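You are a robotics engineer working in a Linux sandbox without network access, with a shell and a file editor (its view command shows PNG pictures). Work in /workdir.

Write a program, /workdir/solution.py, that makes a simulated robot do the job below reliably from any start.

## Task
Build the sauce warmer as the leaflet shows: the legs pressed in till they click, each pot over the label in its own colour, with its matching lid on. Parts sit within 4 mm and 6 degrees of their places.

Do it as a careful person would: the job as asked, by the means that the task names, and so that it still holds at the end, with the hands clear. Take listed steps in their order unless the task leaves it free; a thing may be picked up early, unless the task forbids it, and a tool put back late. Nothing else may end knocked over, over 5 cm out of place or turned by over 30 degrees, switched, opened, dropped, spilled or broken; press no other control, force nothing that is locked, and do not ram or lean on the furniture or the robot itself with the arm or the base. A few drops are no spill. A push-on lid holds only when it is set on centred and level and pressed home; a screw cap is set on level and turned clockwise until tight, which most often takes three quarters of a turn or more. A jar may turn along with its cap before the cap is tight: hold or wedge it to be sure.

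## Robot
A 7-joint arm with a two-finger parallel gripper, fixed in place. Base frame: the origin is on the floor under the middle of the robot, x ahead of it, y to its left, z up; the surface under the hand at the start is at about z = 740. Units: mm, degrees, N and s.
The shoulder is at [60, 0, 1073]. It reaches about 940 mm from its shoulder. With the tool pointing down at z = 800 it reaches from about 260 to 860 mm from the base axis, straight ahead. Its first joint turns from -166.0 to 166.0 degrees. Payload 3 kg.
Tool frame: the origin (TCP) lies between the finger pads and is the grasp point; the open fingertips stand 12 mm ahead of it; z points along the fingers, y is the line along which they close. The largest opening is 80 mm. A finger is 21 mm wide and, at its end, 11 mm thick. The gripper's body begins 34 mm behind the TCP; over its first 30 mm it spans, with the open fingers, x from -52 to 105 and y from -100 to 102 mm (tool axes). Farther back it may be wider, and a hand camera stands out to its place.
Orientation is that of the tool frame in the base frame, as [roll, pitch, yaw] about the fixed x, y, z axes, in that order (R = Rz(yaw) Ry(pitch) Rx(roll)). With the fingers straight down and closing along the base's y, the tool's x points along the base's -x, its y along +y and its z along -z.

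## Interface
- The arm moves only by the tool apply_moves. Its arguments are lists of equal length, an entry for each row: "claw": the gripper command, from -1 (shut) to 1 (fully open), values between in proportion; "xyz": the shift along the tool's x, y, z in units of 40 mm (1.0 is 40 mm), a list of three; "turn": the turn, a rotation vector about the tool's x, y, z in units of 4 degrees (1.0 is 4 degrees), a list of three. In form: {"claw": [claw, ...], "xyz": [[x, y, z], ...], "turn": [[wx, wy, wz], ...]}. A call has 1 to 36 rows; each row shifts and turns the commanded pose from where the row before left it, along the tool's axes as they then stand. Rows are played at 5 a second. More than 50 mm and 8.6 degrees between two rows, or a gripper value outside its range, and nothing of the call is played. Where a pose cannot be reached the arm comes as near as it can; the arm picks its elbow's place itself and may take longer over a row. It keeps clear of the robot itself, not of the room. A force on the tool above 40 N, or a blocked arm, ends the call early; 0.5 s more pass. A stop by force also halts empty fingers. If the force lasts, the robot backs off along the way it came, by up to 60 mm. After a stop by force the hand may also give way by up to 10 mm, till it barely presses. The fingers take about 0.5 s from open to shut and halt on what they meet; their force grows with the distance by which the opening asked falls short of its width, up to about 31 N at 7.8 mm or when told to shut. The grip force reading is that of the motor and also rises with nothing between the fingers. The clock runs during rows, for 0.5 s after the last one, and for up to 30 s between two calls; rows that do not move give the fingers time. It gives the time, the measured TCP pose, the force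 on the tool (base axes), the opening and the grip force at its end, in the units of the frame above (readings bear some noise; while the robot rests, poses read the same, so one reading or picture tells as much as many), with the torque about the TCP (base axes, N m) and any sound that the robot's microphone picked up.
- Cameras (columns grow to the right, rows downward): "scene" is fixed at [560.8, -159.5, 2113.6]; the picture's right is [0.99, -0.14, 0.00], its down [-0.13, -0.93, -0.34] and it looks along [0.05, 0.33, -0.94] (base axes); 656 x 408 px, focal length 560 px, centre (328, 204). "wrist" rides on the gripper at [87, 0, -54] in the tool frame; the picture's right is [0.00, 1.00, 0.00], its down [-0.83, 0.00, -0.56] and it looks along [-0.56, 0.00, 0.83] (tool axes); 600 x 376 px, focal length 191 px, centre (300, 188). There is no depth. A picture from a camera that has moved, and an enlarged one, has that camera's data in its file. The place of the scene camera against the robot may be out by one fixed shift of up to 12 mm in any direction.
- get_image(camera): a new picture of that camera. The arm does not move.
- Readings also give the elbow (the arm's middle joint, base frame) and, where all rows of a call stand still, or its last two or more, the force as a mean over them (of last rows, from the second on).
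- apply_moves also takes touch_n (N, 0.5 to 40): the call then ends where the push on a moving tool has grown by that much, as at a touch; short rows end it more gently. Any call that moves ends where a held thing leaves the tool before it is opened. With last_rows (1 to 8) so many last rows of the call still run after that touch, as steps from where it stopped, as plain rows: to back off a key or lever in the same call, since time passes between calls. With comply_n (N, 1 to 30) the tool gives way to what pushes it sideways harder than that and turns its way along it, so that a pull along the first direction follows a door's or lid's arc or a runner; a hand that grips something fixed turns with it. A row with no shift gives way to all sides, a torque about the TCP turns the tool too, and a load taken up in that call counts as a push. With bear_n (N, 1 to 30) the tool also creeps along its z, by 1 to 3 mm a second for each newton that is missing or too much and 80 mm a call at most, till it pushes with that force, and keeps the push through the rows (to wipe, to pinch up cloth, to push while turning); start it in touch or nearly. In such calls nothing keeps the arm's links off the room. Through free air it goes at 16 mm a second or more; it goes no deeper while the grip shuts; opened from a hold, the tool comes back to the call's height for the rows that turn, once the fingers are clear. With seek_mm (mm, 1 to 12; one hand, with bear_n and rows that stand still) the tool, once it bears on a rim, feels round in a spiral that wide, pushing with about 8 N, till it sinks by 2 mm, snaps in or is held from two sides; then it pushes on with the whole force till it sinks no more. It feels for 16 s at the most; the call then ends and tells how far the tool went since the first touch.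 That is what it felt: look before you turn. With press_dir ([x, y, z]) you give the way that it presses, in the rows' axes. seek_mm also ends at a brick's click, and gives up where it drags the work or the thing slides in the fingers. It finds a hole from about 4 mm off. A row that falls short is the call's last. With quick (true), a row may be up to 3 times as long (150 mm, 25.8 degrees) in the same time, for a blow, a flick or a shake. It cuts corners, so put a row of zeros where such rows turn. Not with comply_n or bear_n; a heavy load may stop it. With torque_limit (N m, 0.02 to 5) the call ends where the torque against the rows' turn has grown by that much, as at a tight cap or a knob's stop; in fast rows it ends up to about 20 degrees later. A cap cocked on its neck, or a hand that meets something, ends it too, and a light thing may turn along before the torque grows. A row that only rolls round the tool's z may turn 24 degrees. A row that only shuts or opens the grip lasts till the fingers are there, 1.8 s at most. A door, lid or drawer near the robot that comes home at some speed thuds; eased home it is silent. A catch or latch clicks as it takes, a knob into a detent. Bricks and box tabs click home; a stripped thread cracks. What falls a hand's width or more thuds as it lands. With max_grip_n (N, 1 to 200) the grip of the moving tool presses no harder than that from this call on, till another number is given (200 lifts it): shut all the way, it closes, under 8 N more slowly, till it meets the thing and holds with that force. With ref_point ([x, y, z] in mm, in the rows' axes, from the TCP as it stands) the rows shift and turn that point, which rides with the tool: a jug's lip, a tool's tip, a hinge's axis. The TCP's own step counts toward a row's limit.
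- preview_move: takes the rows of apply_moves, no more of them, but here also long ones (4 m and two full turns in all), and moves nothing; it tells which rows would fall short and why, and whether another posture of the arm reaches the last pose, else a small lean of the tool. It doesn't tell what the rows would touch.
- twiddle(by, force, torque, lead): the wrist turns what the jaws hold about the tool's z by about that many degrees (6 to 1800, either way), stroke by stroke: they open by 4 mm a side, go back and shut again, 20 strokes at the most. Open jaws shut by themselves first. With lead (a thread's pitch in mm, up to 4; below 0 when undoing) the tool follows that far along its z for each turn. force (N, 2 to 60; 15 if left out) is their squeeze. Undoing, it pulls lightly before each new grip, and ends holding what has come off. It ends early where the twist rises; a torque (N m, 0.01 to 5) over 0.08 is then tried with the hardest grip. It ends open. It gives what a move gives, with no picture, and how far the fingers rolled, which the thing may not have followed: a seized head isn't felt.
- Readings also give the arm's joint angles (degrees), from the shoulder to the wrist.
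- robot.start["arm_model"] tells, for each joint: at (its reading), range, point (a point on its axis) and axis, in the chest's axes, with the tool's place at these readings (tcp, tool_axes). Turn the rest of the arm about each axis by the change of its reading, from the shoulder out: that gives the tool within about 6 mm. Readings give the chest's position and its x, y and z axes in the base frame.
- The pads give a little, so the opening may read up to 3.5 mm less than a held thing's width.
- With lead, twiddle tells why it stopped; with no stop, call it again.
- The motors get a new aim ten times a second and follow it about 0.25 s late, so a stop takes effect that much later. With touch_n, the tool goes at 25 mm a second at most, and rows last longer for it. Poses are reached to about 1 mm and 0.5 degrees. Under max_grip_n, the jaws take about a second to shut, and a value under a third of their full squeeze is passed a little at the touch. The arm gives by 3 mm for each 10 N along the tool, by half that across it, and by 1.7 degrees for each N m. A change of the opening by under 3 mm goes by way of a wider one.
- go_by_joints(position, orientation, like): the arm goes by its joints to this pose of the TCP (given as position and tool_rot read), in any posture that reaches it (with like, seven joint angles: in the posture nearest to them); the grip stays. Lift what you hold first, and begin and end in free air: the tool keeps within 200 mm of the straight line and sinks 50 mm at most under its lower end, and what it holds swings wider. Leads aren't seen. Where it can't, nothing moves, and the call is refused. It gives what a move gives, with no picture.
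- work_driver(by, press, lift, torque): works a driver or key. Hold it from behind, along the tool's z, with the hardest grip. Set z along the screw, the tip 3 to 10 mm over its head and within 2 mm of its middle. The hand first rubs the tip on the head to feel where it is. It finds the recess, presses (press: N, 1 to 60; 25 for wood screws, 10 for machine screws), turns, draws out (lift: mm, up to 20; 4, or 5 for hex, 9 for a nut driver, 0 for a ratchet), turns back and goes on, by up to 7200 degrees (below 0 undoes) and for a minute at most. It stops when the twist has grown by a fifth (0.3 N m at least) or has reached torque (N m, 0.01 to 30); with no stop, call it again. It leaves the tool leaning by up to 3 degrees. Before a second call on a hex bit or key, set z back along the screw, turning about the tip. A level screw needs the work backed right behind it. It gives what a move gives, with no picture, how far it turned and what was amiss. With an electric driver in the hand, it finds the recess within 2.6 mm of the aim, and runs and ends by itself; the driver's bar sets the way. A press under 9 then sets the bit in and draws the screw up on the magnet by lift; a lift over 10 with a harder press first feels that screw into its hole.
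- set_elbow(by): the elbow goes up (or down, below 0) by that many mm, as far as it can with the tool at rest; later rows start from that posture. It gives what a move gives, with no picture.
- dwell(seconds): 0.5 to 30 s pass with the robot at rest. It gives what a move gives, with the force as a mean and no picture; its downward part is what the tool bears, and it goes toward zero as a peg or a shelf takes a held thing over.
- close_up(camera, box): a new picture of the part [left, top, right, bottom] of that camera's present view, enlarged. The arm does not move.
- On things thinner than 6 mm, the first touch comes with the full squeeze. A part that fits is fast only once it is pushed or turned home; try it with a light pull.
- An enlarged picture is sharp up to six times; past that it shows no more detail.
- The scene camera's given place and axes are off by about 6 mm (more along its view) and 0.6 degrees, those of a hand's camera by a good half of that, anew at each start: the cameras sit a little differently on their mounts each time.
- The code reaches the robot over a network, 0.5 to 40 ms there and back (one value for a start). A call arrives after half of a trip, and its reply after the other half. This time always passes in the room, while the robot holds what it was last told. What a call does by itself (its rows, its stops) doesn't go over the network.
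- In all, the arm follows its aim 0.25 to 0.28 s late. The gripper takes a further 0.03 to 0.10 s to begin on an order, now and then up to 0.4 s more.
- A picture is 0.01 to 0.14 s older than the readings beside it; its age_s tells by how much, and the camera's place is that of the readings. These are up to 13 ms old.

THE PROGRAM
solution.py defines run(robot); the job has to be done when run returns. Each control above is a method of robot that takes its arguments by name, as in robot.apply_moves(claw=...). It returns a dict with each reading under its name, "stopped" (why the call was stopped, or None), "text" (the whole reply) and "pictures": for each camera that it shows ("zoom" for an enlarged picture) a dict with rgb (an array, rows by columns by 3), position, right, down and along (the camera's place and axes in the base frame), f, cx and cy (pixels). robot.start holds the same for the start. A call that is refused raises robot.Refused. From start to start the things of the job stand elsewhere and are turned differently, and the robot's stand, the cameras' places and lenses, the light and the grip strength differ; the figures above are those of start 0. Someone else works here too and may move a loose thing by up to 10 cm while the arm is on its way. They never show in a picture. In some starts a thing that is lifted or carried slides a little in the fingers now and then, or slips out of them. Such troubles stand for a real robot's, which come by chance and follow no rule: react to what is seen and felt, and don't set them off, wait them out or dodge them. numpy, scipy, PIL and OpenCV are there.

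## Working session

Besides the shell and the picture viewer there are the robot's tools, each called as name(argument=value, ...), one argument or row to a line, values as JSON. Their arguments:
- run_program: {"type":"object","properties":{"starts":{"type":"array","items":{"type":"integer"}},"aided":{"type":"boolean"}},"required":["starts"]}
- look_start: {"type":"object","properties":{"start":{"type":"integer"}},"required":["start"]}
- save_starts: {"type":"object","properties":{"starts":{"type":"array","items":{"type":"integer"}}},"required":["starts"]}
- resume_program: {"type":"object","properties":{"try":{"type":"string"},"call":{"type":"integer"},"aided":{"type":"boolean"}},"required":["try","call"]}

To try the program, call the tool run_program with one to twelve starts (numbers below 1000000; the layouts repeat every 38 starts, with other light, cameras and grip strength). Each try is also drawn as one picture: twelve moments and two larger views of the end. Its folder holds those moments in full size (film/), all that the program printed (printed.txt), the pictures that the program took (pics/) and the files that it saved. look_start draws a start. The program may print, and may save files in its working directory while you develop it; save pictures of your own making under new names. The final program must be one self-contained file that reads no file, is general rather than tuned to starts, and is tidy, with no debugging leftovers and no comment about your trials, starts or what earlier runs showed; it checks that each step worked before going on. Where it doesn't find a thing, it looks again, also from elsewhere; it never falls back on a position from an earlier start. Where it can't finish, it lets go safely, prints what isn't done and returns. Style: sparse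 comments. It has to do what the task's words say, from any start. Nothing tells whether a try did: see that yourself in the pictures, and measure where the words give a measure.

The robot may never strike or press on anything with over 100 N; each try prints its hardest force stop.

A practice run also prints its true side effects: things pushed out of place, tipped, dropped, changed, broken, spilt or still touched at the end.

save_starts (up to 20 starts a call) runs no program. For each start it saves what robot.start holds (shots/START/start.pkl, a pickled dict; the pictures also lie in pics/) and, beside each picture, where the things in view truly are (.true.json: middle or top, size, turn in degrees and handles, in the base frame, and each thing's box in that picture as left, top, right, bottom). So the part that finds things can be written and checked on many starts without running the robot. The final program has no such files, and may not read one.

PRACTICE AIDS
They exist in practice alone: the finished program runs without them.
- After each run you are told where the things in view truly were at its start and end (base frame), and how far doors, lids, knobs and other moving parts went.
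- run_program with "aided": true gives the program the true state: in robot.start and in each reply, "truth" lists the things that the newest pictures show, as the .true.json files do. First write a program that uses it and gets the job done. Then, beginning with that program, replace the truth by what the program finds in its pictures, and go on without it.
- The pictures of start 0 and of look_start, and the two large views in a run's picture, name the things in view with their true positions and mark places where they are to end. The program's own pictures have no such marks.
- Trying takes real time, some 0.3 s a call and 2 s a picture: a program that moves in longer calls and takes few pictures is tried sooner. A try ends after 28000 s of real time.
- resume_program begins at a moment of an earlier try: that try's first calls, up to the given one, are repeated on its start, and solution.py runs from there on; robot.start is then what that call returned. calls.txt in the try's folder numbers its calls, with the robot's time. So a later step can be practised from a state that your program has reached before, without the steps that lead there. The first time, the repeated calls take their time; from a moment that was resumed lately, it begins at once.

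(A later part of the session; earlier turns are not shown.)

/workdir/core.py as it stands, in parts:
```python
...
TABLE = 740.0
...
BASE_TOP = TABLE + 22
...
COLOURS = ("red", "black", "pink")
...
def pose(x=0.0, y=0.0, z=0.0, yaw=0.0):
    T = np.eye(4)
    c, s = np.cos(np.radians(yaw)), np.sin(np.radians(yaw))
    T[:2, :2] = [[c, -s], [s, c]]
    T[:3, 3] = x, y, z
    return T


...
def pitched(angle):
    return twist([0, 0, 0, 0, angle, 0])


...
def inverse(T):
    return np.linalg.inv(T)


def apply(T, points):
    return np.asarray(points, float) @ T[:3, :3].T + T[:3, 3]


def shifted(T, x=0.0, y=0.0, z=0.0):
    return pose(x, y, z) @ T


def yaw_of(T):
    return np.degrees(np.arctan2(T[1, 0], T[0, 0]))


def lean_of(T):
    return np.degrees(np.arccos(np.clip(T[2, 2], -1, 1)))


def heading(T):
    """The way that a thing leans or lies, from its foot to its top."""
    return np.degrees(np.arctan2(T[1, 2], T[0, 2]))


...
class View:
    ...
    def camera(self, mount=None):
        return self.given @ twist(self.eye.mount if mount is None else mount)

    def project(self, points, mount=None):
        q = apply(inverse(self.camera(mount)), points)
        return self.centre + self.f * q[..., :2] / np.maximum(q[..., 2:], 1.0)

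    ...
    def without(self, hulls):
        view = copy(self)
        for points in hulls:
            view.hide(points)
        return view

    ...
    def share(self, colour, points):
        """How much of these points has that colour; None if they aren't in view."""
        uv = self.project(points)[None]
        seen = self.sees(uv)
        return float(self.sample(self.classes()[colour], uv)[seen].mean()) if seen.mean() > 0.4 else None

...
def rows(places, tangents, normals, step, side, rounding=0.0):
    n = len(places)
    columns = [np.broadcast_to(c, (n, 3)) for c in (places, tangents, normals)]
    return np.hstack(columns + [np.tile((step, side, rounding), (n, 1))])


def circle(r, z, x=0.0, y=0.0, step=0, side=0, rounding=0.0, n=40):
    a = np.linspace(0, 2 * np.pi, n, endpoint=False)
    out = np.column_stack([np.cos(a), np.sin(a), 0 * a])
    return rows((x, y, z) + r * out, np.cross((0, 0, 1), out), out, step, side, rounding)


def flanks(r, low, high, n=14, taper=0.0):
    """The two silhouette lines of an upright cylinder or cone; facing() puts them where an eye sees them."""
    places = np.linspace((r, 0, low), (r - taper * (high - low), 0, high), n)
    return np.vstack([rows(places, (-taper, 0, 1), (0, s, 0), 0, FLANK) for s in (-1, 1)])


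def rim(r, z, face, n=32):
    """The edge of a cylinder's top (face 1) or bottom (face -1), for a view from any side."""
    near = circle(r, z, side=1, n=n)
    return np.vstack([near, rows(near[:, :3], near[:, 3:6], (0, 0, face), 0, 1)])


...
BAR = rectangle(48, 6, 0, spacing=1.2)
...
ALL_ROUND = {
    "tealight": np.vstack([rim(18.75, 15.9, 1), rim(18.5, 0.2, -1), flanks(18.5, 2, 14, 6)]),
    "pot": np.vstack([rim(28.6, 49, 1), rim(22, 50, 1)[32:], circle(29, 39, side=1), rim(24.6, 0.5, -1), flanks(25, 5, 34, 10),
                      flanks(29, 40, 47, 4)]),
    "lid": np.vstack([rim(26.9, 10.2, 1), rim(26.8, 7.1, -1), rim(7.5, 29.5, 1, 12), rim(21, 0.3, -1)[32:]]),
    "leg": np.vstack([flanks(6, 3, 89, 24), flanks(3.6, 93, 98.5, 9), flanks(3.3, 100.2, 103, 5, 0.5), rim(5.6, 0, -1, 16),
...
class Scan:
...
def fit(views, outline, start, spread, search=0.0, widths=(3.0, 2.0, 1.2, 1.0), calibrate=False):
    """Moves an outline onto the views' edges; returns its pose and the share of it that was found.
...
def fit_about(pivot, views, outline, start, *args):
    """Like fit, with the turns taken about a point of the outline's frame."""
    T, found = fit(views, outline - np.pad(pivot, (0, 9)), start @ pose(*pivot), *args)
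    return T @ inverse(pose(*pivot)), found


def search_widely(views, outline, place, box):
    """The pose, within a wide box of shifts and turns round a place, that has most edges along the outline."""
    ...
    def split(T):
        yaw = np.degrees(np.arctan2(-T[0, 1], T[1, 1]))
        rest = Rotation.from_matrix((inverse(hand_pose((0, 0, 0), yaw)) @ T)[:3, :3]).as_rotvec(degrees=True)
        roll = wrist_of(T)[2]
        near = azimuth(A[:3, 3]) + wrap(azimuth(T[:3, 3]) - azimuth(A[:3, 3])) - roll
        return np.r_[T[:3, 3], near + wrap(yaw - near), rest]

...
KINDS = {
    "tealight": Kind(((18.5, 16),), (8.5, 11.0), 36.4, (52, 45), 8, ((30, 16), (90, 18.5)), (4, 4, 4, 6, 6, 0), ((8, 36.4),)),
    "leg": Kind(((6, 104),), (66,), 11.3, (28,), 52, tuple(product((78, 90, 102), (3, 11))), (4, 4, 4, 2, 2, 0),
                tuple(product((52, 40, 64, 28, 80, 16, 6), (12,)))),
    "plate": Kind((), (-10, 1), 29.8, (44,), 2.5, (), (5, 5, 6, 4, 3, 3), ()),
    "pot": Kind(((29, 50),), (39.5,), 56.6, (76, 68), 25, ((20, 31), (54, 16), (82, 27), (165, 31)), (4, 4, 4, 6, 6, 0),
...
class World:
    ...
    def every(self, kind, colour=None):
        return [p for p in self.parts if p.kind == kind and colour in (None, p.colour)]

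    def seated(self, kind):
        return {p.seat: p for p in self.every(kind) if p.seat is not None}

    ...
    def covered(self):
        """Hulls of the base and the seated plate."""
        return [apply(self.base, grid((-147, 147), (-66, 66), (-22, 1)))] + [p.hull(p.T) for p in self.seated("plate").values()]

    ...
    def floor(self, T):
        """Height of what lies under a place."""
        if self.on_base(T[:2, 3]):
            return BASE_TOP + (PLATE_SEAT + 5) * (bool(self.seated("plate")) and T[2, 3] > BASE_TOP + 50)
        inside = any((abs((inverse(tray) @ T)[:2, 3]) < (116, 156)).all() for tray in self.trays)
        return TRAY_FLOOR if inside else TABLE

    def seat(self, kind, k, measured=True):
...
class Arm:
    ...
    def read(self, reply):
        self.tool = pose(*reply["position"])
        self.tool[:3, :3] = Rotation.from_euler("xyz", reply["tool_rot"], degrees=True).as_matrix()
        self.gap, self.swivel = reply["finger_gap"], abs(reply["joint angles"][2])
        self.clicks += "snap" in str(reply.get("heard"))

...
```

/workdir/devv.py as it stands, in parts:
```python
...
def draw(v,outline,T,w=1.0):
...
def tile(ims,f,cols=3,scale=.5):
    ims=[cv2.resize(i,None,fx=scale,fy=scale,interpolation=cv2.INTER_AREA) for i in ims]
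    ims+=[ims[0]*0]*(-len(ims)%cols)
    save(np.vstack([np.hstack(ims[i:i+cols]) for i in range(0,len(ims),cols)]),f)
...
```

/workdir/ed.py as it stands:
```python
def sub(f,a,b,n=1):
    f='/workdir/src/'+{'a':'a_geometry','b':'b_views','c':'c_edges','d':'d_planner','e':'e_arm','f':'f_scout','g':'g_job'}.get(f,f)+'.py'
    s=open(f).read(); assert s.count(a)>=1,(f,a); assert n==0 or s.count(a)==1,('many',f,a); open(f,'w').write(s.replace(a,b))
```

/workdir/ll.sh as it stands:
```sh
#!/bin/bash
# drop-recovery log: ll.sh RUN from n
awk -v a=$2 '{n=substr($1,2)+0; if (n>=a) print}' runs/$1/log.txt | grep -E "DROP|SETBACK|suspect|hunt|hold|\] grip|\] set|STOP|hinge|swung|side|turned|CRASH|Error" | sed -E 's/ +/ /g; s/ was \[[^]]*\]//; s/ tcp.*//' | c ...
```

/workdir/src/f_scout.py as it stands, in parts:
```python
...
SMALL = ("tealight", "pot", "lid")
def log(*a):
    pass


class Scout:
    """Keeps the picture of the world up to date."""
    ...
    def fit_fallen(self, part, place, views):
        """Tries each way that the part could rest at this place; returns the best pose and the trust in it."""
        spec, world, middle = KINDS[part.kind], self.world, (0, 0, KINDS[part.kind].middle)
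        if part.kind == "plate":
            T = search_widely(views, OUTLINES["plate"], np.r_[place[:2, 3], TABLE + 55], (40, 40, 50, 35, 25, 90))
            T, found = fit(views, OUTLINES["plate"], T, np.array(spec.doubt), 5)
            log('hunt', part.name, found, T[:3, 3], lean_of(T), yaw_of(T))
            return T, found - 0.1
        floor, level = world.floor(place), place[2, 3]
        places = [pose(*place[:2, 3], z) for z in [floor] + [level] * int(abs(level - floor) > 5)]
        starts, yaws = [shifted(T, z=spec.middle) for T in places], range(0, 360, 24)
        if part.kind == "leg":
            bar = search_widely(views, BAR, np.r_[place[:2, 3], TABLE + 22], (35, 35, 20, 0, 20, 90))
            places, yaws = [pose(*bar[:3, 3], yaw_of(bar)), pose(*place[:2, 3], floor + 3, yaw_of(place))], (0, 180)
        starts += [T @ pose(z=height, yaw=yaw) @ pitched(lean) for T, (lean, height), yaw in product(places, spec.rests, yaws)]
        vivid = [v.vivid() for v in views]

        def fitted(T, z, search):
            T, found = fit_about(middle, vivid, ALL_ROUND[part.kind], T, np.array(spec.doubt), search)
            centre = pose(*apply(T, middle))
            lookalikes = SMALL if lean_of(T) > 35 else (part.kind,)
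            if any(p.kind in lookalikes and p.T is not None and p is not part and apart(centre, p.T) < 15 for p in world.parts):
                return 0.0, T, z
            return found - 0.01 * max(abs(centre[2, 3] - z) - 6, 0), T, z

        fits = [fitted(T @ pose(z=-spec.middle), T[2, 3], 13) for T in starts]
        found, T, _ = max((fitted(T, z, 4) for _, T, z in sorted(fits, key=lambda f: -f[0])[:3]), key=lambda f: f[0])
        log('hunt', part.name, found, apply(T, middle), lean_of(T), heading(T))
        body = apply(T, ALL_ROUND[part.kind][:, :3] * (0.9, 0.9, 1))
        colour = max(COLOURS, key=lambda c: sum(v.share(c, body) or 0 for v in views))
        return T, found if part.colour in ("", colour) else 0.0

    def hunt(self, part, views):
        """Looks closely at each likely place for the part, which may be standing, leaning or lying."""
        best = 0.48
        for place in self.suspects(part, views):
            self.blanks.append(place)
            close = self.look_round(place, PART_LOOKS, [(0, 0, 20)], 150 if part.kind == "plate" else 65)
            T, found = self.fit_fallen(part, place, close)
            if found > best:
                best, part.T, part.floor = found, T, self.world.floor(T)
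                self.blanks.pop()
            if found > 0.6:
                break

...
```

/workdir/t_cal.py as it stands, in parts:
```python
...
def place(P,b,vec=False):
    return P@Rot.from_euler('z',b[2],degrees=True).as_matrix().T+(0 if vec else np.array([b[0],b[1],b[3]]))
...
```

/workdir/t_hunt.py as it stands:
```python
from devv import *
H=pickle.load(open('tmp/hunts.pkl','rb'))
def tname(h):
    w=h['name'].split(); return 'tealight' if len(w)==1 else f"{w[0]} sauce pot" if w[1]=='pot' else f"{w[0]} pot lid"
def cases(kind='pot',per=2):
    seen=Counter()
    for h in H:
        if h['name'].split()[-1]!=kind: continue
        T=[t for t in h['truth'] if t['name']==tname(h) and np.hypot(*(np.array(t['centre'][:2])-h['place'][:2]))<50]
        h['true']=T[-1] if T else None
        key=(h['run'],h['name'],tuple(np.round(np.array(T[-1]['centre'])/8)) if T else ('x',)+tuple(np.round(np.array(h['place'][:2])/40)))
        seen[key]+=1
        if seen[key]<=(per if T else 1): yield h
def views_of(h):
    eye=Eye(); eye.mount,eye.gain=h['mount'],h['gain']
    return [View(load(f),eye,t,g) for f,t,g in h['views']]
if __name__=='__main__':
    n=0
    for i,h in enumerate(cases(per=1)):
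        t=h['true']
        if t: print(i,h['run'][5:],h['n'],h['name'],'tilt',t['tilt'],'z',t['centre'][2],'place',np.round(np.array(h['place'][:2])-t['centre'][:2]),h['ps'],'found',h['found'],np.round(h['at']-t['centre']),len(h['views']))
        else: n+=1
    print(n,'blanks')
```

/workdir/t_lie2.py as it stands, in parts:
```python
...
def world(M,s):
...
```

View /workdir/tmp/h.png

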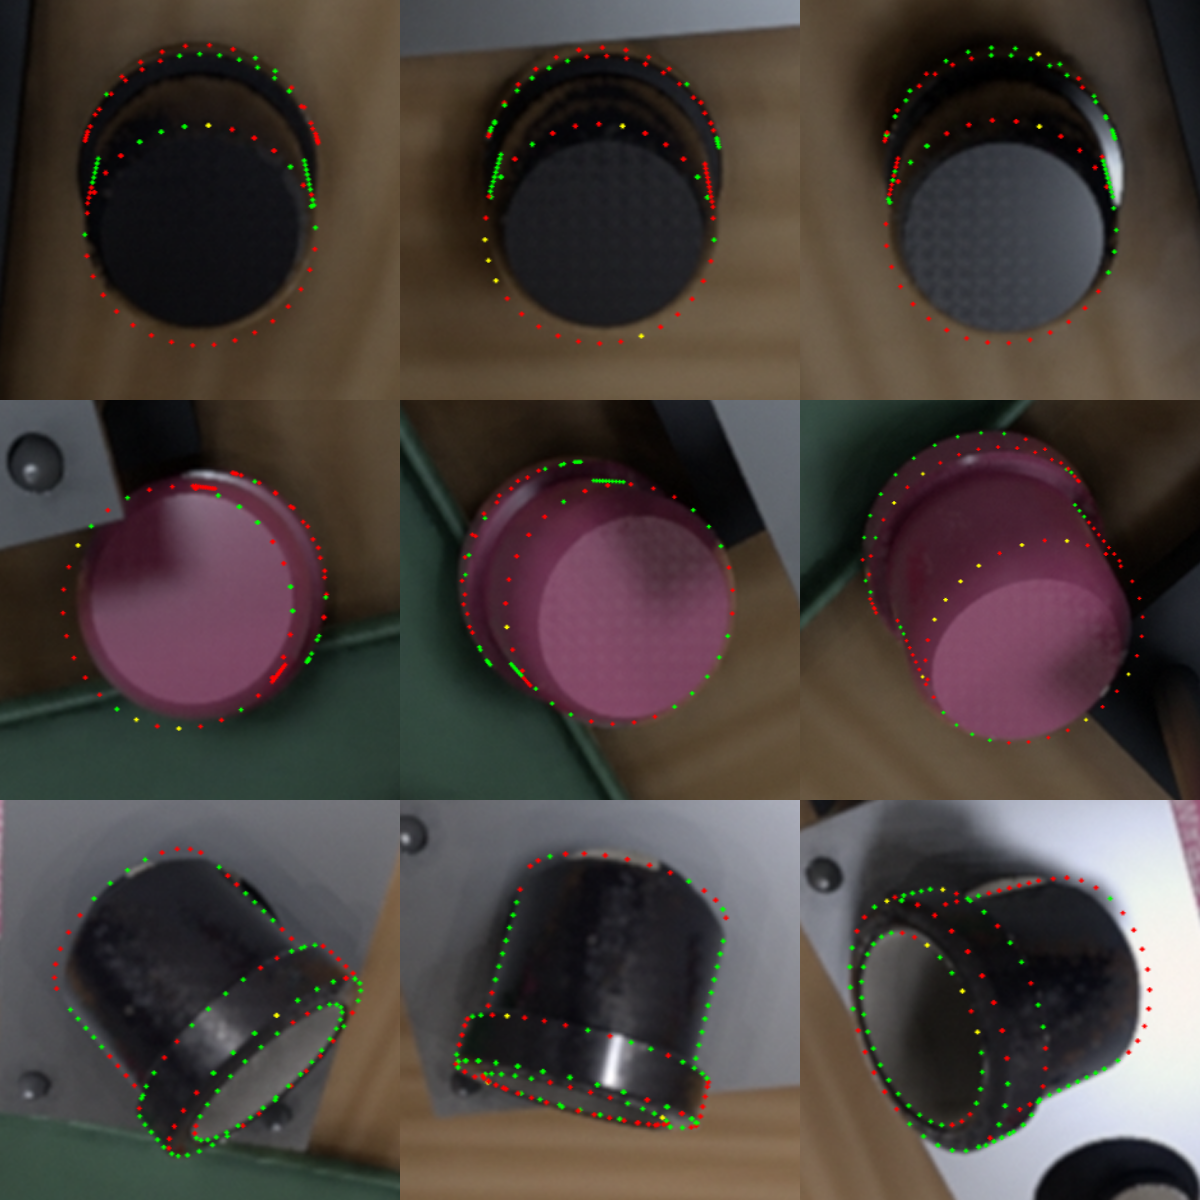

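```bash
cd /workdir && cat > t_hunt4.py <<'E'
from t_hunt import *
C=list(cases(per=1))
rs=np.arange(19,24.1,.5); tot=0
for i in (156,161,77,136,0,18):
    h=C[i]; V=views_of(h); t=h['true']
    row=[max(fit_about((0,0,25),V,rim(r,0,-1)[32:],pose(*t['centre'],y)@pitched(t['tilt'])@pose(z=-25),np.array([1,1,.01,.5,.5,0]),0,(1.5,1,1))[1] for y in (range(0,360,20) if t['tilt']<178 else (0,))) for r in rs]
    print(i,np.round(row,2))
print(rs)
E
OMP_NUM_THREADS=1 python3 t_hunt4.py
```

```text
156 [0.28 0.35 0.4  0.46 0.72 0.73 0.51 0.44 0.33 0.26 0.19]
161 [0.29 0.31 0.41 0.57 0.94 0.72 0.52 0.48 0.48 0.39 0.36]
77 [0.27 0.3  0.34 0.48 0.84 0.73 0.48 0.47 0.45 0.39 0.26]
136 [0.02 0.16 0.39 0.48 0.75 0.7  0.47 0.39 0.14 0.2  0.19]
0 [0.04 0.27 0.37 0.52 0.8  0.68 0.45 0.43 0.29 0.2  0.18]
18 [0.46 0.47 0.42 0.52 0.73 0.57 0.53 0.38 0.36 0.31 0.33]
[19.  19.5 20.  20.5 21.  21.5 22.  22.5 23.  23.5 24. ]
```

```bash
cd /workdir && cp -r src tmp/src_v10a && python3 - <<'E'
from ed import sub
sub('c','''    "pot": np.vstack([rim(28.6, 49, 1), rim(22, 50, 1)[32:], circle(29, 39, side=1), rim(24.6, 0.5, -1), flanks(25, 5, 34, 10),
                      flanks(29, 40, 47, 4)]),''','''    "pot": np.vstack([rim(28.6, 49, 1), rim(22, 50, 1)[32:], circle(29, 39, side=1), flanks(25, 5, 34, 10), flanks(29, 40, 47, 4),
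                      circle(21, 4, side=1, rounding=4, n=32), rim(21.2, 0, -1)[32:]]),''')
s=open('src/f_scout.py').read()
a=s.index("        floor, level = world.floor(place), place[2, 3]"); b=s.index("    def hunt(self")
s=s[:a]+'''        floor, level = world.floor(place), place[2, 3]
        places = [pose(*place[:2, 3], z) for z in [floor] + [level] * int(abs(level - floor) > 5)]
        starts, yaws = [shifted(T, z=spec.middle) for T in places], range(0, 360, 24)
        if part.kind == "leg":
            bar = search_widely(views, BAR, np.r_[place[:2, 3], TABLE + 22], (35, 35, 20, 0, 20, 90))
            places, yaws = [pose(*bar[:3, 3], yaw_of(bar)), pose(*place[:2, 3], floor + 3, yaw_of(place))], (0, 180)
        starts += [T @ pose(z=height, yaw=yaw) @ pitched(lean) for T, (lean, height), yaw in product(places, spec.rests, yaws)]
        views = [v.without(world.covered()[1:] if level < BASE_TOP + 50 else []) for v in views]
        vivid = [v.vivid() for v in views]
        others = [p for p in world.parts if p.T is not None and p is not part]

        def fitted(T, z, search):
            T, found = fit_about(middle, vivid, ALL_ROUND[part.kind], T, np.array(spec.doubt), search)
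            centre = apply(T, middle)
            lookalikes = [p for p in others if p.kind in (SMALL if lean_of(T) > 35 else (part.kind,))]
            if any(np.linalg.norm((centre - apply(p.T, middle)) * (1, 1, 0.5)) < 17 for p in lookalikes):
                return 0.0, T, z
            return found - 0.01 * max(abs(centre[2] - z) - 6, 0), T, z

        best = (0.0, place)
        for _ in range(2):
            fits = sorted((fitted(T @ pose(z=-spec.middle), T[2, 3], 13) for T in starts), key=lambda f: -f[0])
            best = max([best] + [fitted(T, z, 4)[:2] for _, T, z in fits[:3]], key=lambda f: f[0])
            drift = (apply(best[1], middle) - place[:3, 3])[:2]
            if best[0] > 0.55 or part.kind == "leg" or np.hypot(*drift) < 8:
                break
            starts = [shifted(T, *drift) for T in starts]
        found, T = best
        log('hunt', part.name, found, apply(T, middle), lean_of(T), heading(T))
        body = apply(T, ALL_ROUND[part.kind][:, :3] * (0.9, 0.9, 1))
        colour = max(COLOURS, key=lambda c: sum(v.share(c, body) or 0 for v in views))
        return T, found if part.colour in ("", colour) else 0.0

'''+s[b:]
open('src/f_scout.py','w').write(s)
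E
python3 build.py
cat > t_hunt5.py <<'E'
from t_hunt import *
import sys,time
def mock(h):
    j=Scout.__new__(Scout); w=j.world=World(); tr={}
    for t in h['truth']: tr.setdefault(t['name'],[]).append(t)
    runT=[t for g in H if g['run']==h['run'] for t in g['truth']]
    b=(tr.get('slate base') or [t for t in runT if t['name']=='slate base'])[-1]; w.base=pose(*b['centre'][:2],BASE_TOP,b['yaw'])
    for n in('green pot tray','green leg tray'):
        T=[t for t in runT if t['name']==n]
        if T: w.trays.append(pose(*T[-1]['centre'][:2],0,T[-1]['yaw']+(90 if T[-1]['size'][0]>T[-1]['size'][1] else 0)))
    p=[t for t in tr.get('warmer plate',[]) if t['centre'][2]>830]
    if p:
        P=w.every('plate')[0]; P.T=pose(*p[-1]['centre'][:2],840,p[-1]['yaw']); P.seat=0
        for k,t in enumerate(w.every('tealight')): t.T=w.seat('tealight',k); t.seat=k
    kind=h['name'].split()[-1]; col=h['name'].split()[0] if ' ' in h['name'] else ''
    part=w.every(kind,col)[0]; part.T=None
    for q in w.every('pot')+w.every('lid'):
        T=tr.get(tname({'name':q.name}))
        if q is not part and T and T[-1]['tilt']<5: q.T=pose(*T[-1]['centre'][:2],T[-1]['foot_top_z'][0])
    return j,part
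if __name__=='__main__':
  kind,mode,k,m=sys.argv[1],sys.argv[2],int(sys.argv[3]),int(sys.argv[4])
  C=[(i,h) for i,h in enumerate(cases(kind,per=1)) if (h['true'] is not None)==(mode!='blank') and (mode!='hard' or h['found']<.53)]
  for i,h in C[k::m]:
    j,part=mock(h); t=h['true']; t0=time.time()
    T,f=j.fit_fallen(part,pose(*h['place']),views_of(h)); c=apply(T,(0,0,KINDS[kind].middle))
    print(i,h['name'],'was',h['found'],'now %.2f'%f,*((np.round(c-t['centre']),'tilt',t['tilt']) if t else (np.round(c),)),round(lean_of(T)),'%.0fs'%(time.time()-t0),flush=True)
E
export OMP_NUM_THREADS=1; (python3 t_hunt5.py pot hard 0 2 > tmp/o0.txt 2>&1 & python3 t_hunt5.py pot hard 1 2 > tmp/o1.txt 2>&1; wait); sort -n tmp/o0.txt tmp/o1.txt
```

```text
0 pink pot was 0.28 now 0.74 [-0. -0.  0.] tilt 180 180 7s
14 black pot was 0.33 now 0.65 [ 0.  1. -0.] tilt 47 47 7s
18 red pot was 0.37 now 0.69 [-1. -1. -0.] tilt 162 162 6s
38 red pot was 0.41 now 0.73 [1. 1. 1.] tilt 47 48 7s
39 red pot was 0.38 now 0.00 [ 40. -17. -90.] tilt 34 77 5s
68 black pot was 0.5 now 0.56 [ 1.  0. -0.] tilt 82 82 7s
78 black pot was 0.31 now 0.40 [-0.  4.  2.] tilt 32 37 13s
82 red pot was 0.49 now 0.56 [-1. -0. -1.] tilt 82 82 5s
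87 red pot was 0.51 now 0.59 [1. 0. 0.] tilt 108 108 6s
126 black pot was 0.51 now 0.59 [ 1. -0. -1.] tilt 83 82 5s
130 pink pot was 0.52 now 0.53 [ 0. -0. -1.] tilt 82 82 9s
135 pink pot was 0.5 now 0.56 [ 1. -0.  1.] tilt 82 80 6s
136 pink pot was 0.49 now 0.64 [ 0. -0.  0.] tilt 180 180 8s
137 pink pot was 0.49 now 0.58 [ 0.  0. -1.] tilt 82 82 8s
138 red pot was 0.4 now 0.61 [-0.  0. -2.] tilt 110 110 8s
140 red pot was 0.42 now 0.56 [-0. -0. -1.] tilt 83 84 8s
141 red pot was 0.5 now 0.60 [ 0.  1. -2.] tilt 82 82 8s
145 black pot was 0.31 now 0.69 [-1.  1. -0.] tilt 46 45 8s
152 red pot was 0.45 now 0.68 [-0. -0.  0.] tilt 0 1 12s
156 black pot was 0.45 now 0.61 [-0.  0. -1.] tilt 180 178 8s
161 pink pot was 0.44 now 0.64 [-0. -0.  0.] tilt 162 161 6s
179 black pot was 0.25 now 0.62 [-0. -0. -0.] tilt 49 49 7s
183 pink pot was 0.47 now 0.50 [-1.  2.  0.] tilt 0 5 14s
185 pink pot was 0.5 now 0.56 [-1. -1. -0.] tilt 82 80 6s
187 black pot was 0.29 now 0.63 [-1.  1.  0.] tilt 43 41 7s
188 pink pot was 0.52 now 0.56 [-0. -0. -0.] tilt 0 1 6s
194 black pot was 0.28 now 0.70 [0. 1. 0.] tilt 0 1 12s
199 black pot was 0.28 now 0.66 [-0.  2.  1.] tilt 48 47 15s
```

```bash
cd /workdir; export OMP_NUM_THREADS=1; (timeout 560 python3 t_hunt5.py pot blank 0 4 > tmp/o0.txt 2>&1 & timeout 560 python3 t_hunt5.py pot blank 1 4 > tmp/o1.txt 2>&1; wait); cat tmp/o0.txt tmp/o1.txt | wc -l; sort -n tmp/o0.txt tmp/o1.txt | awk '$7>0.4'
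```

```text
56
10 black pot was 0.0 now 0.51 [431. 577. 786.] 51 2s
15 black pot was 0.27 now 0.46 [487. 471. 786.] 16 6s
56 black pot was 0.42 now 0.50 [423. 467. 784.] 86 7s
57 black pot was 0.38 now 0.49 [489. 410. 783.] 92 12s
```

```bash
cd /workdir && export OMP_NUM_THREADS=1; (timeout 500 python3 t_hunt5.py lid all 0 1 > tmp/o0.txt 2>&1 & timeout 500 python3 t_hunt5.py tealight all 0 1 > tmp/o1.txt 2>&1; wait); cat tmp/o0.txt tmp/o1.txt
```

```text
0 black lid was 0.64 now 0.68 [ 0.  0. -2.] tilt 0 2 4s
1 pink lid was 0.5 now 0.52 [-3.  7.  9.] tilt 136 38 8s
4 pink lid was 0.71 now 0.70 [-0.  0.  1.] tilt 0 3 4s
5 red lid was 0.53 now 0.65 [ 8.  3. 11.] tilt 136 42 4s
13 black lid was 0.73 now 0.73 [ 0.  0. -2.] tilt 0 3 4s
16 black lid was 0.38 now 0.35 [ 20. -14. -87.] tilt 0 11 5s
23 black lid was 0.26 now 0.26 [ -40.   18. -119.] tilt 0 13 6s
26 black lid was 0.8 now 0.80 [ 0.  0. -1.] tilt 10 11 4s
27 pink lid was 0.67 now 0.84 [0. 1. 1.] tilt 22 21 4s
28 red lid was 0.76 now 0.76 [-1.  0. -1.] tilt 17 18 4s
29 pink lid was 0.6 now 0.60 [-0. -2.  0.] tilt 23 21 4s
33 black lid was 0.71 now 0.71 [ 0.  1. -2.] tilt 0 3 4s
34 red lid was 0.83 now 0.83 [-0.  1. -2.] tilt 17 15 4s
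35 red lid was 0.43 now 0.76 [ 0.  1. -1.] tilt 0 1 6s
37 black lid was 0.57 now 0.57 [-1.  1. -2.] tilt 136 138 3s
0 tealight was 0.9 now 0.91 [-0. -0. -0.] tilt 90 91 5s
1 tealight was 0.87 now 0.90 [-0. -0. -1.] tilt 180 1 3s
2 tealight was 0.77 now 0.83 [ 0.  0. -0.] tilt 0 2 3s
3 tealight was 0.7 now 0.71 [-1. -1.  1.] tilt 90 90 3s
4 tealight was 0.79 now 0.87 [ 1.  0. -2.] tilt 180 1 3s
5 tealight was 0.71 now 0.71 [ 1. -0.  0.] tilt 0 5 3s
6 tealight was 0.85 now 0.85 [ 0.  0. -0.] tilt 0 2 2s
7 tealight was 0.81 now 0.81 [14. 10. 15.] tilt 0 2 2s
8 tealight was 0.77 now 0.77 [-1. -1.  0.] tilt 21 19 2s
9 tealight was 0.85 now 0.85 [ 0.  0. -1.] tilt 0 2 3s
```

```bash
cd /workdir && cat > t_hunt3.py <<'E'
from t_hunt import *
import sys
kind=sys.argv[1]; C=list(cases(kind,per=1)); ims=[]
O=ALL_ROUND[kind]; m=KINDS[kind].middle
for i in map(int,sys.argv[2:]):
    h=C[i]; V=views_of(h); t=h['true']; W=[v.vivid() for v in V]
    R=[fit_about((0,0,m),W,O,pose(*t['centre'],y)@pitched(t['tilt'])@pose(z=-m),np.array([.7,.7,.5,1,1,0]),0) for y in range(0,360,10)]
    T,f=max(R,key=lambda r:r[1]); print(i,f,fit_about((0,0,m),V,O,T,np.array([.5,.5,.3,1,1,0]),0)[1],heading(T),lean_of(T),t['centre'],t['foot_top_z'],h['place'],h['at'])
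    for v in V:
        im=draw(v,O,T); uv=(v.project(np.array([t['centre']]))[0]*2).astype(int); r=int(2*40*v.f/np.linalg.norm(v.camera()[:3,3]-t['centre']))
        im=cv2.copyMakeBorder(im,r,r,r,r,0)[uv[1]:uv[1]+2*r,uv[0]:uv[0]+2*r]; ims.append(cv2.resize(im,(360,360)))
tile(ims,'tmp/h.png',3,1)
C=list(cases('pot',per=1)); print([(np.round(C[i]['place']),C[i]['ps']) for i in (10,15,56,57)])
E
OMP_NUM_THREADS=1 python3 t_hunt3.py lid 1 5 37
```

```text
1 0.5350231604028907 0.5892990603560835 -74.85519651947907 137.6650386361616 [645.0, 86.0, 759.0] [723.0, 795.0] [np.float64(650.1477262389756), np.float64(88.4197058335919), 742.0] [645.03  84.93 758.04]
5 0.5622895622895623 0.5658717030010725 -166.7573411790393 137.13110505816027 [537.0, 343.0, 755.0] [719.0, 791.0] [np.float64(543.0207008254735), np.float64(341.84409740892096), 742.0] [536.37 343.83 751.54]
37 0.4767212344857486 0.5749815648020944 -160.1073459848092 136.01602884903997 [538.0, 521.0, 755.0] [725.0, 785.0] [np.float64(540.6132189535758), np.float64(522.2488689395991), 742.0] [537.04 522.14 753.07]
[(array([430., 579., 762.]), 0.67), (array([492., 458., 762.]), 0.66), (array([433., 476., 762.]), 0.49), (array([495., 424., 742.]), 0.49)]
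```

View /workdir/tmp/h.png

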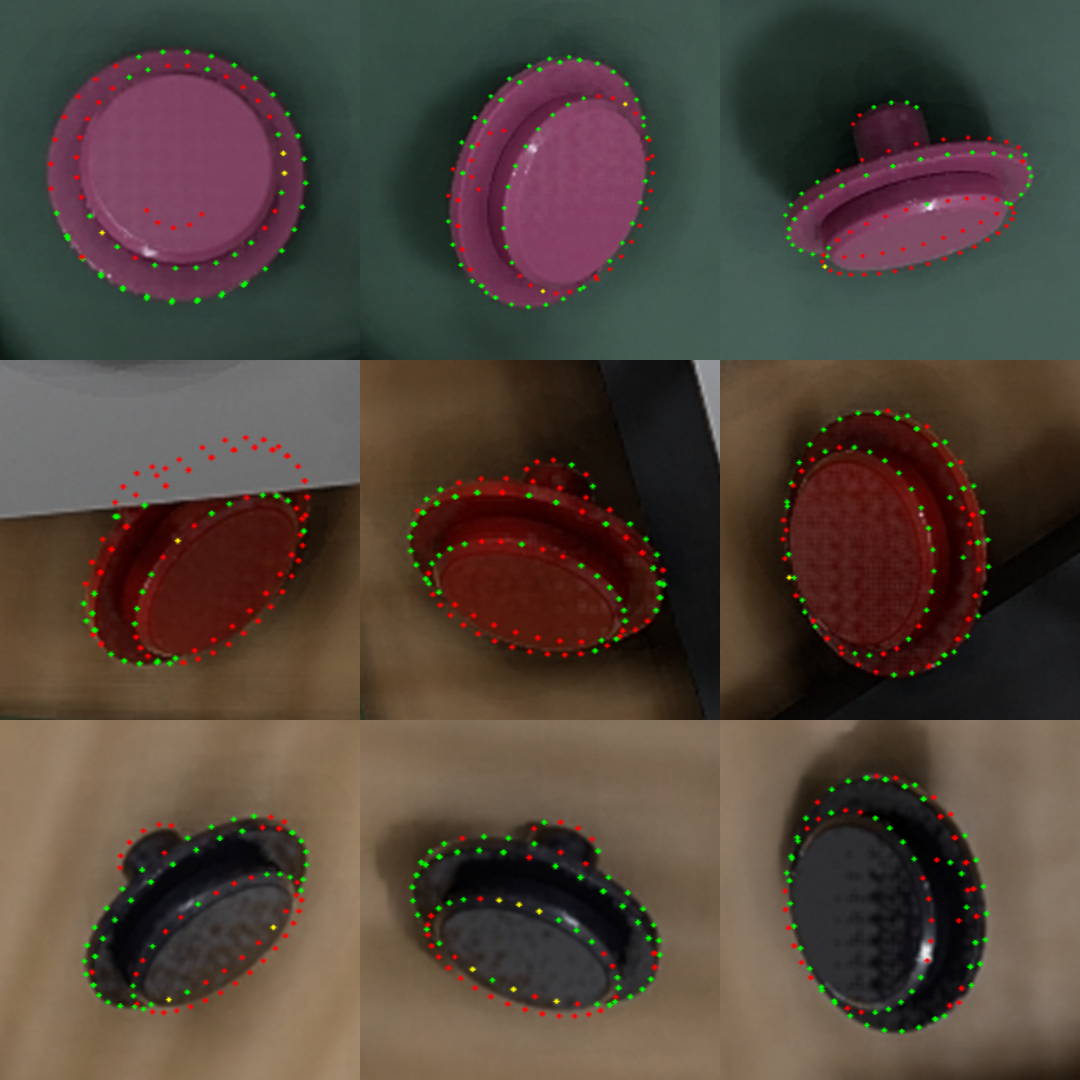

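```bash
cd /workdir && cat > t_hunt4.py <<'E'
from t_hunt import *
C=list(cases('lid',per=1)); m=15
def best(W,O,c,tilt,sp=(.7,.7,.5,1,1,0)):
    return max((fit_about((0,0,m),W,O,pose(*c,y)@pitched(tilt)@pose(z=-m),np.array(sp),0) for y in (range(0,360,15) if tilt>3 else (0,))),key=lambda r:r[1])
rs=np.arange(18,22.1,.5); print(rs); P={}
for i in (1,5,37,0,4,13,27,28,29,34):
    h=C[i]; V=[v.vivid() for v in views_of(h)]; t=h['true']; T=best(V,ALL_ROUND['lid'][:128],t['centre'],t['tilt'])[0]; P[i]=V,T
    if t['tilt']>90:
        for nm,mk in (('face',lambda r:rim(r,0,-1)[32:]),('face.7',lambda r:rim(r,.7,-1)[32:]),('root',lambda r:circle(r,7,side=1))): print(i,nm,np.round([fit(V,mk(r),T,np.array([.3,.3,.1,.1,.1,0]),0,(1.2,1))[1] for r in rs],2))
disc=ALL_ROUND['lid'][:128]
variants={'old':ALL_ROUND['lid'],
 'a':np.vstack([disc,rim(7.5,29.5,1,12),rim(19.5,0,-1)[32:]]),
 'b':np.vstack([disc,rim(7.5,29.5,1,24)[24:],rim(19.5,0,-1,48)[48:]]),
 'c':np.vstack([disc,rim(7.5,29.5,1,24)[24:],flanks(7,18,27,5),rim(19.5,0,-1,48)[48:]]),
 'd':np.vstack([rim(26.9,10.2,1,48)[48:],rim(26.8,7.1,-1,48)[48:],rim(7.5,29.5,1,32)[32:],rim(19.5,0,-1,48)[48:]]),}
for nm,O in variants.items():
    out=[]
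    for i,(V,T) in P.items():
        F=T@pose(z=17.3)@pitched(180)
        out.append('%.2f/%.2f'%tuple(fit_about((0,0,m),V,O,X,np.array([4,4,4,6,6,0.]),4)[1] for X in (T,F)))
    print(nm,*out)
E
OMP_NUM_THREADS=1 python3 t_hunt4.py
```

```text
[18.  18.5 19.  19.5 20.  20.5 21.  21.5 22. ]
1 face [0.66 0.68 0.61 0.57 0.36 0.41 0.32 0.28 0.17]
1 face.7 [0.57 0.64 0.58 0.57 0.63 0.67 0.43 0.29 0.23]
1 root [0.55 0.49 0.68 0.83 0.97 0.95 0.82 0.64 0.11]
5 face [0.74 0.8  0.74 0.55 0.54 0.59 0.57 0.49 0.46]
5 face.7 [0.76 0.78 0.67 0.7  0.65 0.56 0.59 0.51 0.5 ]
5 root [0.49 0.56 0.58 0.56 0.63 0.63 0.51 0.43 0.41]
37 face [0.85 0.84 0.59 0.4  0.28 0.36 0.33 0.37 0.3 ]
37 face.7 [0.79 0.67 0.59 0.6  0.58 0.67 0.58 0.37 0.36]
37 root [0.27 0.41 0.55 0.67 0.77 0.66 0.56 0.51 0.36]
old 0.41/0.51 0.47/0.55 0.51/0.54 0.65/0.50 0.71/0.41 0.72/0.50 0.66/0.38 0.70/0.52 0.58/0.39 0.81/0.61
a 0.59/0.51 0.55/0.55 0.61/0.54 0.65/0.49 0.71/0.40 0.72/0.51 0.66/0.35 0.70/0.49 0.58/0.37 0.81/0.60
b 0.64/0.47 0.60/0.51 0.60/0.51 0.69/0.46 0.68/0.35 0.70/0.48 0.68/0.31 0.72/0.47 0.56/0.32 0.81/0.56
c 0.60/0.42 0.57/0.54 0.62/0.47 0.67/0.42 0.65/0.34 0.65/0.45 0.66/0.32 0.71/0.44 0.52/0.34 0.79/0.55
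d 0.67/0.43 0.65/0.53 0.65/0.51 0.71/0.53 0.67/0.38 0.69/0.53 0.68/0.37 0.73/0.47 0.58/0.36 0.80/0.57
```

```bash
cd /workdir && python3 - <<'E'
s=open('t_hunt4.py').read()
a=s.index("    if t['tilt']>90"); b=s.index("disc=")
s=s[:a]+s[b:]
a=s.index("variants="); b=s.index("for nm,O in")
s=s[:a]+'''D=np.vstack([rim(26.9,10.2,1,48)[48:],rim(26.8,7.1,-1,48)[48:]])
variants={'e':np.vstack([disc,rim(7.5,29.5,1,24)[24:],rim(18.6,0,-1,48)[48:]]),
 'f':np.vstack([D,rim(7.5,29.5,1,32)[32:],rim(18.6,0,-1,48)[48:]]),
 'g':np.vstack([D,rim(6.3,30.5,1,24)[24:],circle(7.9,28.8,side=-1,n=16),rim(18.6,0,-1,48)[48:]]),
 'h':np.vstack([D,rim(6.3,30.5,1,32)[32:],rim(18.6,0,-1,48)[48:]]),
 'i':np.vstack([disc,rim(6.3,30.5,1,24)[24:],rim(18.6,0,-1,48)[48:]]),}
'''+s[b:]
open('t_hunt4.py','w').write(s)
E
OMP_NUM_THREADS=1 python3 t_hunt4.py | tail -5
```

```text
e 0.62/0.47 0.65/0.51 0.73/0.51 0.69/0.47 0.68/0.37 0.70/0.48 0.68/0.33 0.72/0.49 0.56/0.34 0.81/0.51
f 0.62/0.43 0.67/0.53 0.73/0.51 0.71/0.53 0.67/0.39 0.69/0.53 0.68/0.37 0.73/0.54 0.58/0.35 0.80/0.59
g 0.60/0.43 0.63/0.50 0.71/0.47 0.69/0.50 0.60/0.39 0.71/0.51 0.60/0.35 0.68/0.54 0.56/0.33 0.72/0.55
h 0.62/0.44 0.67/0.56 0.73/0.48 0.73/0.53 0.60/0.39 0.72/0.53 0.59/0.37 0.69/0.54 0.56/0.35 0.77/0.59
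i 0.62/0.47 0.65/0.49 0.73/0.50 0.65/0.47 0.56/0.37 0.67/0.48 0.51/0.33 0.68/0.49 0.51/0.34 0.76/0.51
```

```bash
cd /workdir && python3 - <<'E'
from ed import sub
sub('c','rim(7.5, 29.5, 1, 12), rim(21, 0.3, -1)[32:]]),','face(7.5, 29.5, 1, 24), face(18.6, 0, -1, 48)]),')
sub('c','rim(22, 50, 1)[32:], circle','face(22, 50, 1), circle')
sub('c','rim(21.2, 0, -1)[32:]]),','face(21.2, 0, -1)]),')
sub('c','''def rim(r, z, face, n=32):
    """The edge of a cylinder's top (face 1) or bottom (face -1), for a view from any side."""
    near = circle(r, z, side=1, n=n)
    return np.vstack([near, rows(near[:, :3], near[:, 3:6], (0, 0, face), 0, 1)])
''','''def face(r, z, way, n=32):
    """The edge of a round face that looks up (way 1) or down (way -1)."""
    edge = circle(r, z, n=n)
    return rows(edge[:, :3], edge[:, 3:6], (0, 0, way), 0, 1)


def rim(r, z, way, n=32):
    """The edge of a cylinder's end, for a view from any side."""
    return np.vstack([circle(r, z, side=1, n=n), face(r, z, way, n)])
''')
sub('f','''            if any(np.linalg.norm((centre - apply(p.T, middle)) * (1, 1, 0.5)) < 17 for p in lookalikes):
                return 0.0, T, z
''','''            if world.roofed(centre) or any(np.linalg.norm(centre - apply(p.T, middle)) < 22 for p in lookalikes):
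                return 0.0, T, z
''')
sub('d','''    def floor(self, T):''','''    def roofed(self, point):
        """Whether a point lies under the seated plate."""
        return any((abs(apply(inverse(p.T), point) + (0, 0, 60)) < (135, 45, 40)).all() for p in self.seated("plate").values())

    def floor(self, T):''')
E
python3 build.py; export OMP_NUM_THREADS=1; (timeout 500 python3 t_hunt5.py lid all 0 1 > tmp/o0.txt 2>&1 & timeout 500 python3 t_hunt5.py lid blank 0 2 > tmp/o1.txt 2>&1; wait); cat tmp/o0.txt; awk '$7>0.4' tmp/o1.txt; wc -l tmp/o1.txt
```

```text
0 black lid was 0.64 now 0.70 [ 0.  0. -2.] tilt 0 3 4s
1 pink lid was 0.5 now 0.63 [-0. -1. -1.] tilt 136 143 4s
4 pink lid was 0.71 now 0.68 [-0.  0.  1.] tilt 0 3 4s
5 red lid was 0.53 now 0.66 [-0.  1.  2.] tilt 136 137 3s
13 black lid was 0.73 now 0.72 [ 0.  0. -2.] tilt 0 3 4s
16 black lid was 0.38 now 0.00 [ 21.   2. -83.] tilt 0 0 2s
23 black lid was 0.26 now 0.00 [ -25.   34. -115.] tilt 0 0 2s
26 black lid was 0.8 now 0.75 [ 0.  0. -1.] tilt 10 11 4s
27 pink lid was 0.67 now 0.80 [0. 1. 1.] tilt 22 20 3s
28 red lid was 0.76 now 0.73 [-1.  0. -1.] tilt 17 18 3s
29 pink lid was 0.6 now 0.57 [-0. -2.  0.] tilt 23 21 3s
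33 black lid was 0.71 now 0.73 [ 1.  0. -2.] tilt 0 3 4s
34 red lid was 0.83 now 0.83 [-0.  1. -2.] tilt 17 14 4s
35 red lid was 0.43 now 0.73 [ 1.  1. -1.] tilt 0 1 7s
37 black lid was 0.57 now 0.72 [-0.  1.  0.] tilt 136 135 3s
8 red lid was 0.51 now 0.46 [471. 393. 863.] 12 4s
18 black lid was 0.3 now 0.47 [554. 395. 757.] 26 9s
41 black lid was 0.45 now 0.43 [341. 554. 861.] 147 7s
14 tmp/o1.txt
```

```bash
cd /workdir; grep -n "" runs/055_start222/log.txt | awk -F'[][]' '{split($2,a," "); if (a[1]>=478) print}' | grep -E "DROP|SETBACK|hunt|\] grip|STOP|side|turned|pin|TRUTH pink s" | sed -E 's/^[0-9]+://; s/ +/ /g; s/ was \[[^]]*\]//' | cut -c1-150 | head -50; echo; ./ll.sh 055_start251 950 60 | grep -v "black\|suspect"
```

```text
[478 762s] TRUTH pink sauce pot [441.0, 343.0, 767.0] yaw 107.00 tilt 82 tcp [392.4 342.6 916.9]
[478 762s] DROP pink pot 16 of 21 [427.81 313.57 845.82] tilt 0.02 brink 0 base 124.50
[478 762s] SETBACK dropped on purpose
[479 763s] TRUTH pink sauce pot [442.0, 338.0, 767.0] yaw 107.00 tilt 82 tcp [392.7 342.4 916.8]
[495 783s] confirm pink lid 0.63 [750.02 28.08 740. ] [-0.24 -0.03]
[495 783s] candidate pink pot 0.34 0.18 [446.02 336.69 740. ]
[495 783s] seek pink pot 0.20 None
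[495 783s] suspect pink pot 0.84 [448.37 339.84] 742.00
[502 795s] hunt pink pot 0.52 [442.33 337.51 766.78] 81.30 -168.68
[502 795s] suspect pink pot 0.54 [384.64 331.98] 845.00
[511 813s] hunt pink pot 0.29 [384.65 330.54 868.87] 70.93 -47.13
[511 813s] suspect pink pot 0.33 [409.22 462.4 ] 845.00
[519 835s] hunt pink pot 0.25 [344.81 358.78 829.6 ] 68.21 132.96
[519 835s] aside black lid [449.69 280.27] [643.25 141.75 744. ]
[519 835s] grip black lid 1.99 tilt -8.00 [396.45 -74.35] 34
[522 851s] pin black lid 0.73 [449.74 279.56 740. ] [ 0.05 -0.71] 0.00
[525 854s] pin black lid 0.70 [449.82 279.71 740. ] [0.08 0.15] 0.00
[535 869s] grip pink pot 17.62 tilt 45.00 [402.5 85.39] 68
[541 883s] side grip [ 0.11 -0.64 1.35] gap 45.00
[541 883s] SETBACK the pink pot wasn't gripped properly
[544 888s] TRUTH pink sauce pot [435.0, 340.0, 767.0] yaw 116.00 tilt 82 tcp [442.3 337.4 950.3]
[558 909s] confirm pink lid 0.66 [750.11 27.99 740. ] [ 0.09 -0.09]
[558 909s] suspect pink pot 0.88 [440.55 341.06] 742.00
[567 922s] hunt pink pot 0.53 [434.77 339.78 765.8 ] 81.82 -160.01
[567 922s] suspect pink pot 0.53 [377.4 335.62] 845.00
[576 942s] hunt pink pot 0.21 [383.75 329.77 867.75] 68.46 -47.41
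[576 942s] suspect pink pot 0.33 [408.6 464.46] 845.00
[585 961s] hunt pink pot 0.22 [328.7 380.13 798.25] 6.02 102.79
[585 961s] grip pink pot 23.55 tilt 45.00 [413.87 80.07] 60
[591 987s] STOP stopped in row 1: the force on the tool passed its limit at 40 N (the readings are from after the stop); the commanded pose is now the
[591 987s] side grip [0.11 1.36 0.12] gap 44.80
[591 987s] SETBACK the pink pot wasn't gripped properly
[597 997s] TRUTH pink sauce pot [304.0, 449.0, 844.0] yaw -176.00 tilt 37 tcp [ 256.5 394.4 1090.1]
[598 999s] TRUTH pink sauce pot [315.0, 494.0, 766.0] yaw 83.00 tilt 82 tcp [ 447.3 208.6 1091.2]
[607 1011s] confirm pink lid 0.66 [750.08 27.92 740. ] [-0.03 -0.07]
[607 1011s] suspect pink pot 0.55 [314.34 494.35] 742.00
[616 1023s] hunt pink pot 0.50 [315.81 493.68 766.76] 80.69 29.55
[616 1023s] suspect pink pot 0.34 [478.54 499.83] 845.00
[625 1042s] hunt pink pot 0.22 [351.12 378.89 819.34] 59.03 -158.68
[625 1042s] grip pink pot 12.28 tilt 37.00 [562.73 -47.53] 68
[631 1063s] side grip [-0.23 -0.74 1.16] gap 49.20
[636 1074s] turned up 80.61 [ 0.24 -0.31 -4.9 ] [487.6 297.88 740. ]
[638 1077s] grip pink pot 3.04 tilt 8.00 [460.76 37.51] 76
[640 1079s] pin pink pot 0.04 [479.01 296.66 740. ] [-8.59 -1.22] 0.00
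[640 1079s] SETBACK the pink pot isn't where it was
[646 1089s] TRUTH pink sauce pot [474.0, 196.0, 797.0] yaw -16.00 tilt 11 tcp [ 447.8 207.7 1091.2]
[648 1089s] TRUTH pink sauce pot [521.0, 286.0, 765.0] yaw -41.00 tilt 180 tcp [ 447.6 207.8 1091.2]
[658 1103s] confirm pink lid 0.68 [750.2 27.8 740. ] [ 0.12 -0.12]
[658 1103s] suspect pink pot 0.54 [521.93 290.46] 742.00
[666 1115s] hunt pink pot 0.49 [521.07 285.92 760.09] 178.68 71.83

[978 1862s] hunt pink pot 0.47 [582.47 362.93 765.51] 2.00 -108.86
[986 1879s] hunt pink pot 0.32 [519.31 429.67 835.98] 15.94 -146.06
[986 1879s] grip pink pot 5.09 tilt 37.00 [640.23 48.52] 76
[998 1906s] hold pink pot 0.71 [-5.55 -0.48 0.28] [ 0. 6.34 -0. ]
[1000 1907s] hold pink pot 0.76 [-1.57 -0.54 0.98] [-0. 1.55 0. ]
[1002 1908s] SETBACK a move ended early (the pose wasn't reached)
[1009 1920s] hold pink pot 0.49 [ 3.83 -0.62 3.35] [-0. -4.87 0. ]
[1061 2028s] hunt pink pot 0.50 [630.5 217.82 770.51] 79.34 -163.89
[1067 2043s] hunt pink pot 0.36 [512.86 437.36 848.52] 33.51 125.14
[1108 2148s] hunt pink pot 0.52 [630.53 217.88 770.52] 79.38 -163.74
[1116 2165s] hunt pink pot 0.36 [511.59 437.91 846.3 ] 24.05 130.17
[1116 2165s] grip pink pot 0.53 tilt -22.00 [459.18 6.43] 75
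[1122 2186s] side grip [-0.43 -0.81 -0.81] gap 57.40
[1126 2194s] turned up 0.24 [0.88 0.11 2.33] [642.93 211.98 744. ]
[1128 2198s] grip pink pot 2.69 tilt -0.00 [536.92 -0.02] 76
[1139 2212s] hold pink pot 0.41 [-2.28 0.14 -1.18] [ 0. 3.55 -0. ]
[1141 2213s] STOP stopped in row 3: the force on the tool passed its limit at 51 N (the readings are from afte
[1141 2213s] SETBACK a move ended early (stopped in row 3: the force on the tool passed its limit at 51 N (the
[1146 2220s] hold pink pot 0.36 [-3.23 0.13 4.13] [ 0. 4.47 -0. ]
[1200 2329s] hunt pink pot 0.54 [629.45 210.05 768.75] 1.63 -133.80
[1206 2344s] hunt pink pot 0.33 [509.26 438.02 835.31] 15.49 -171.33
[1234 2410s] grip pink pot 2.70 tilt -1.43 [518.18 1.91] 76
[1244 2436s] SETBACK a move ended early (the pose wasn't reached)
[1251 2446s] hold pink pot 0.82 [-1.96 -0.43 0.83] [0. 1.57 0. ]
```

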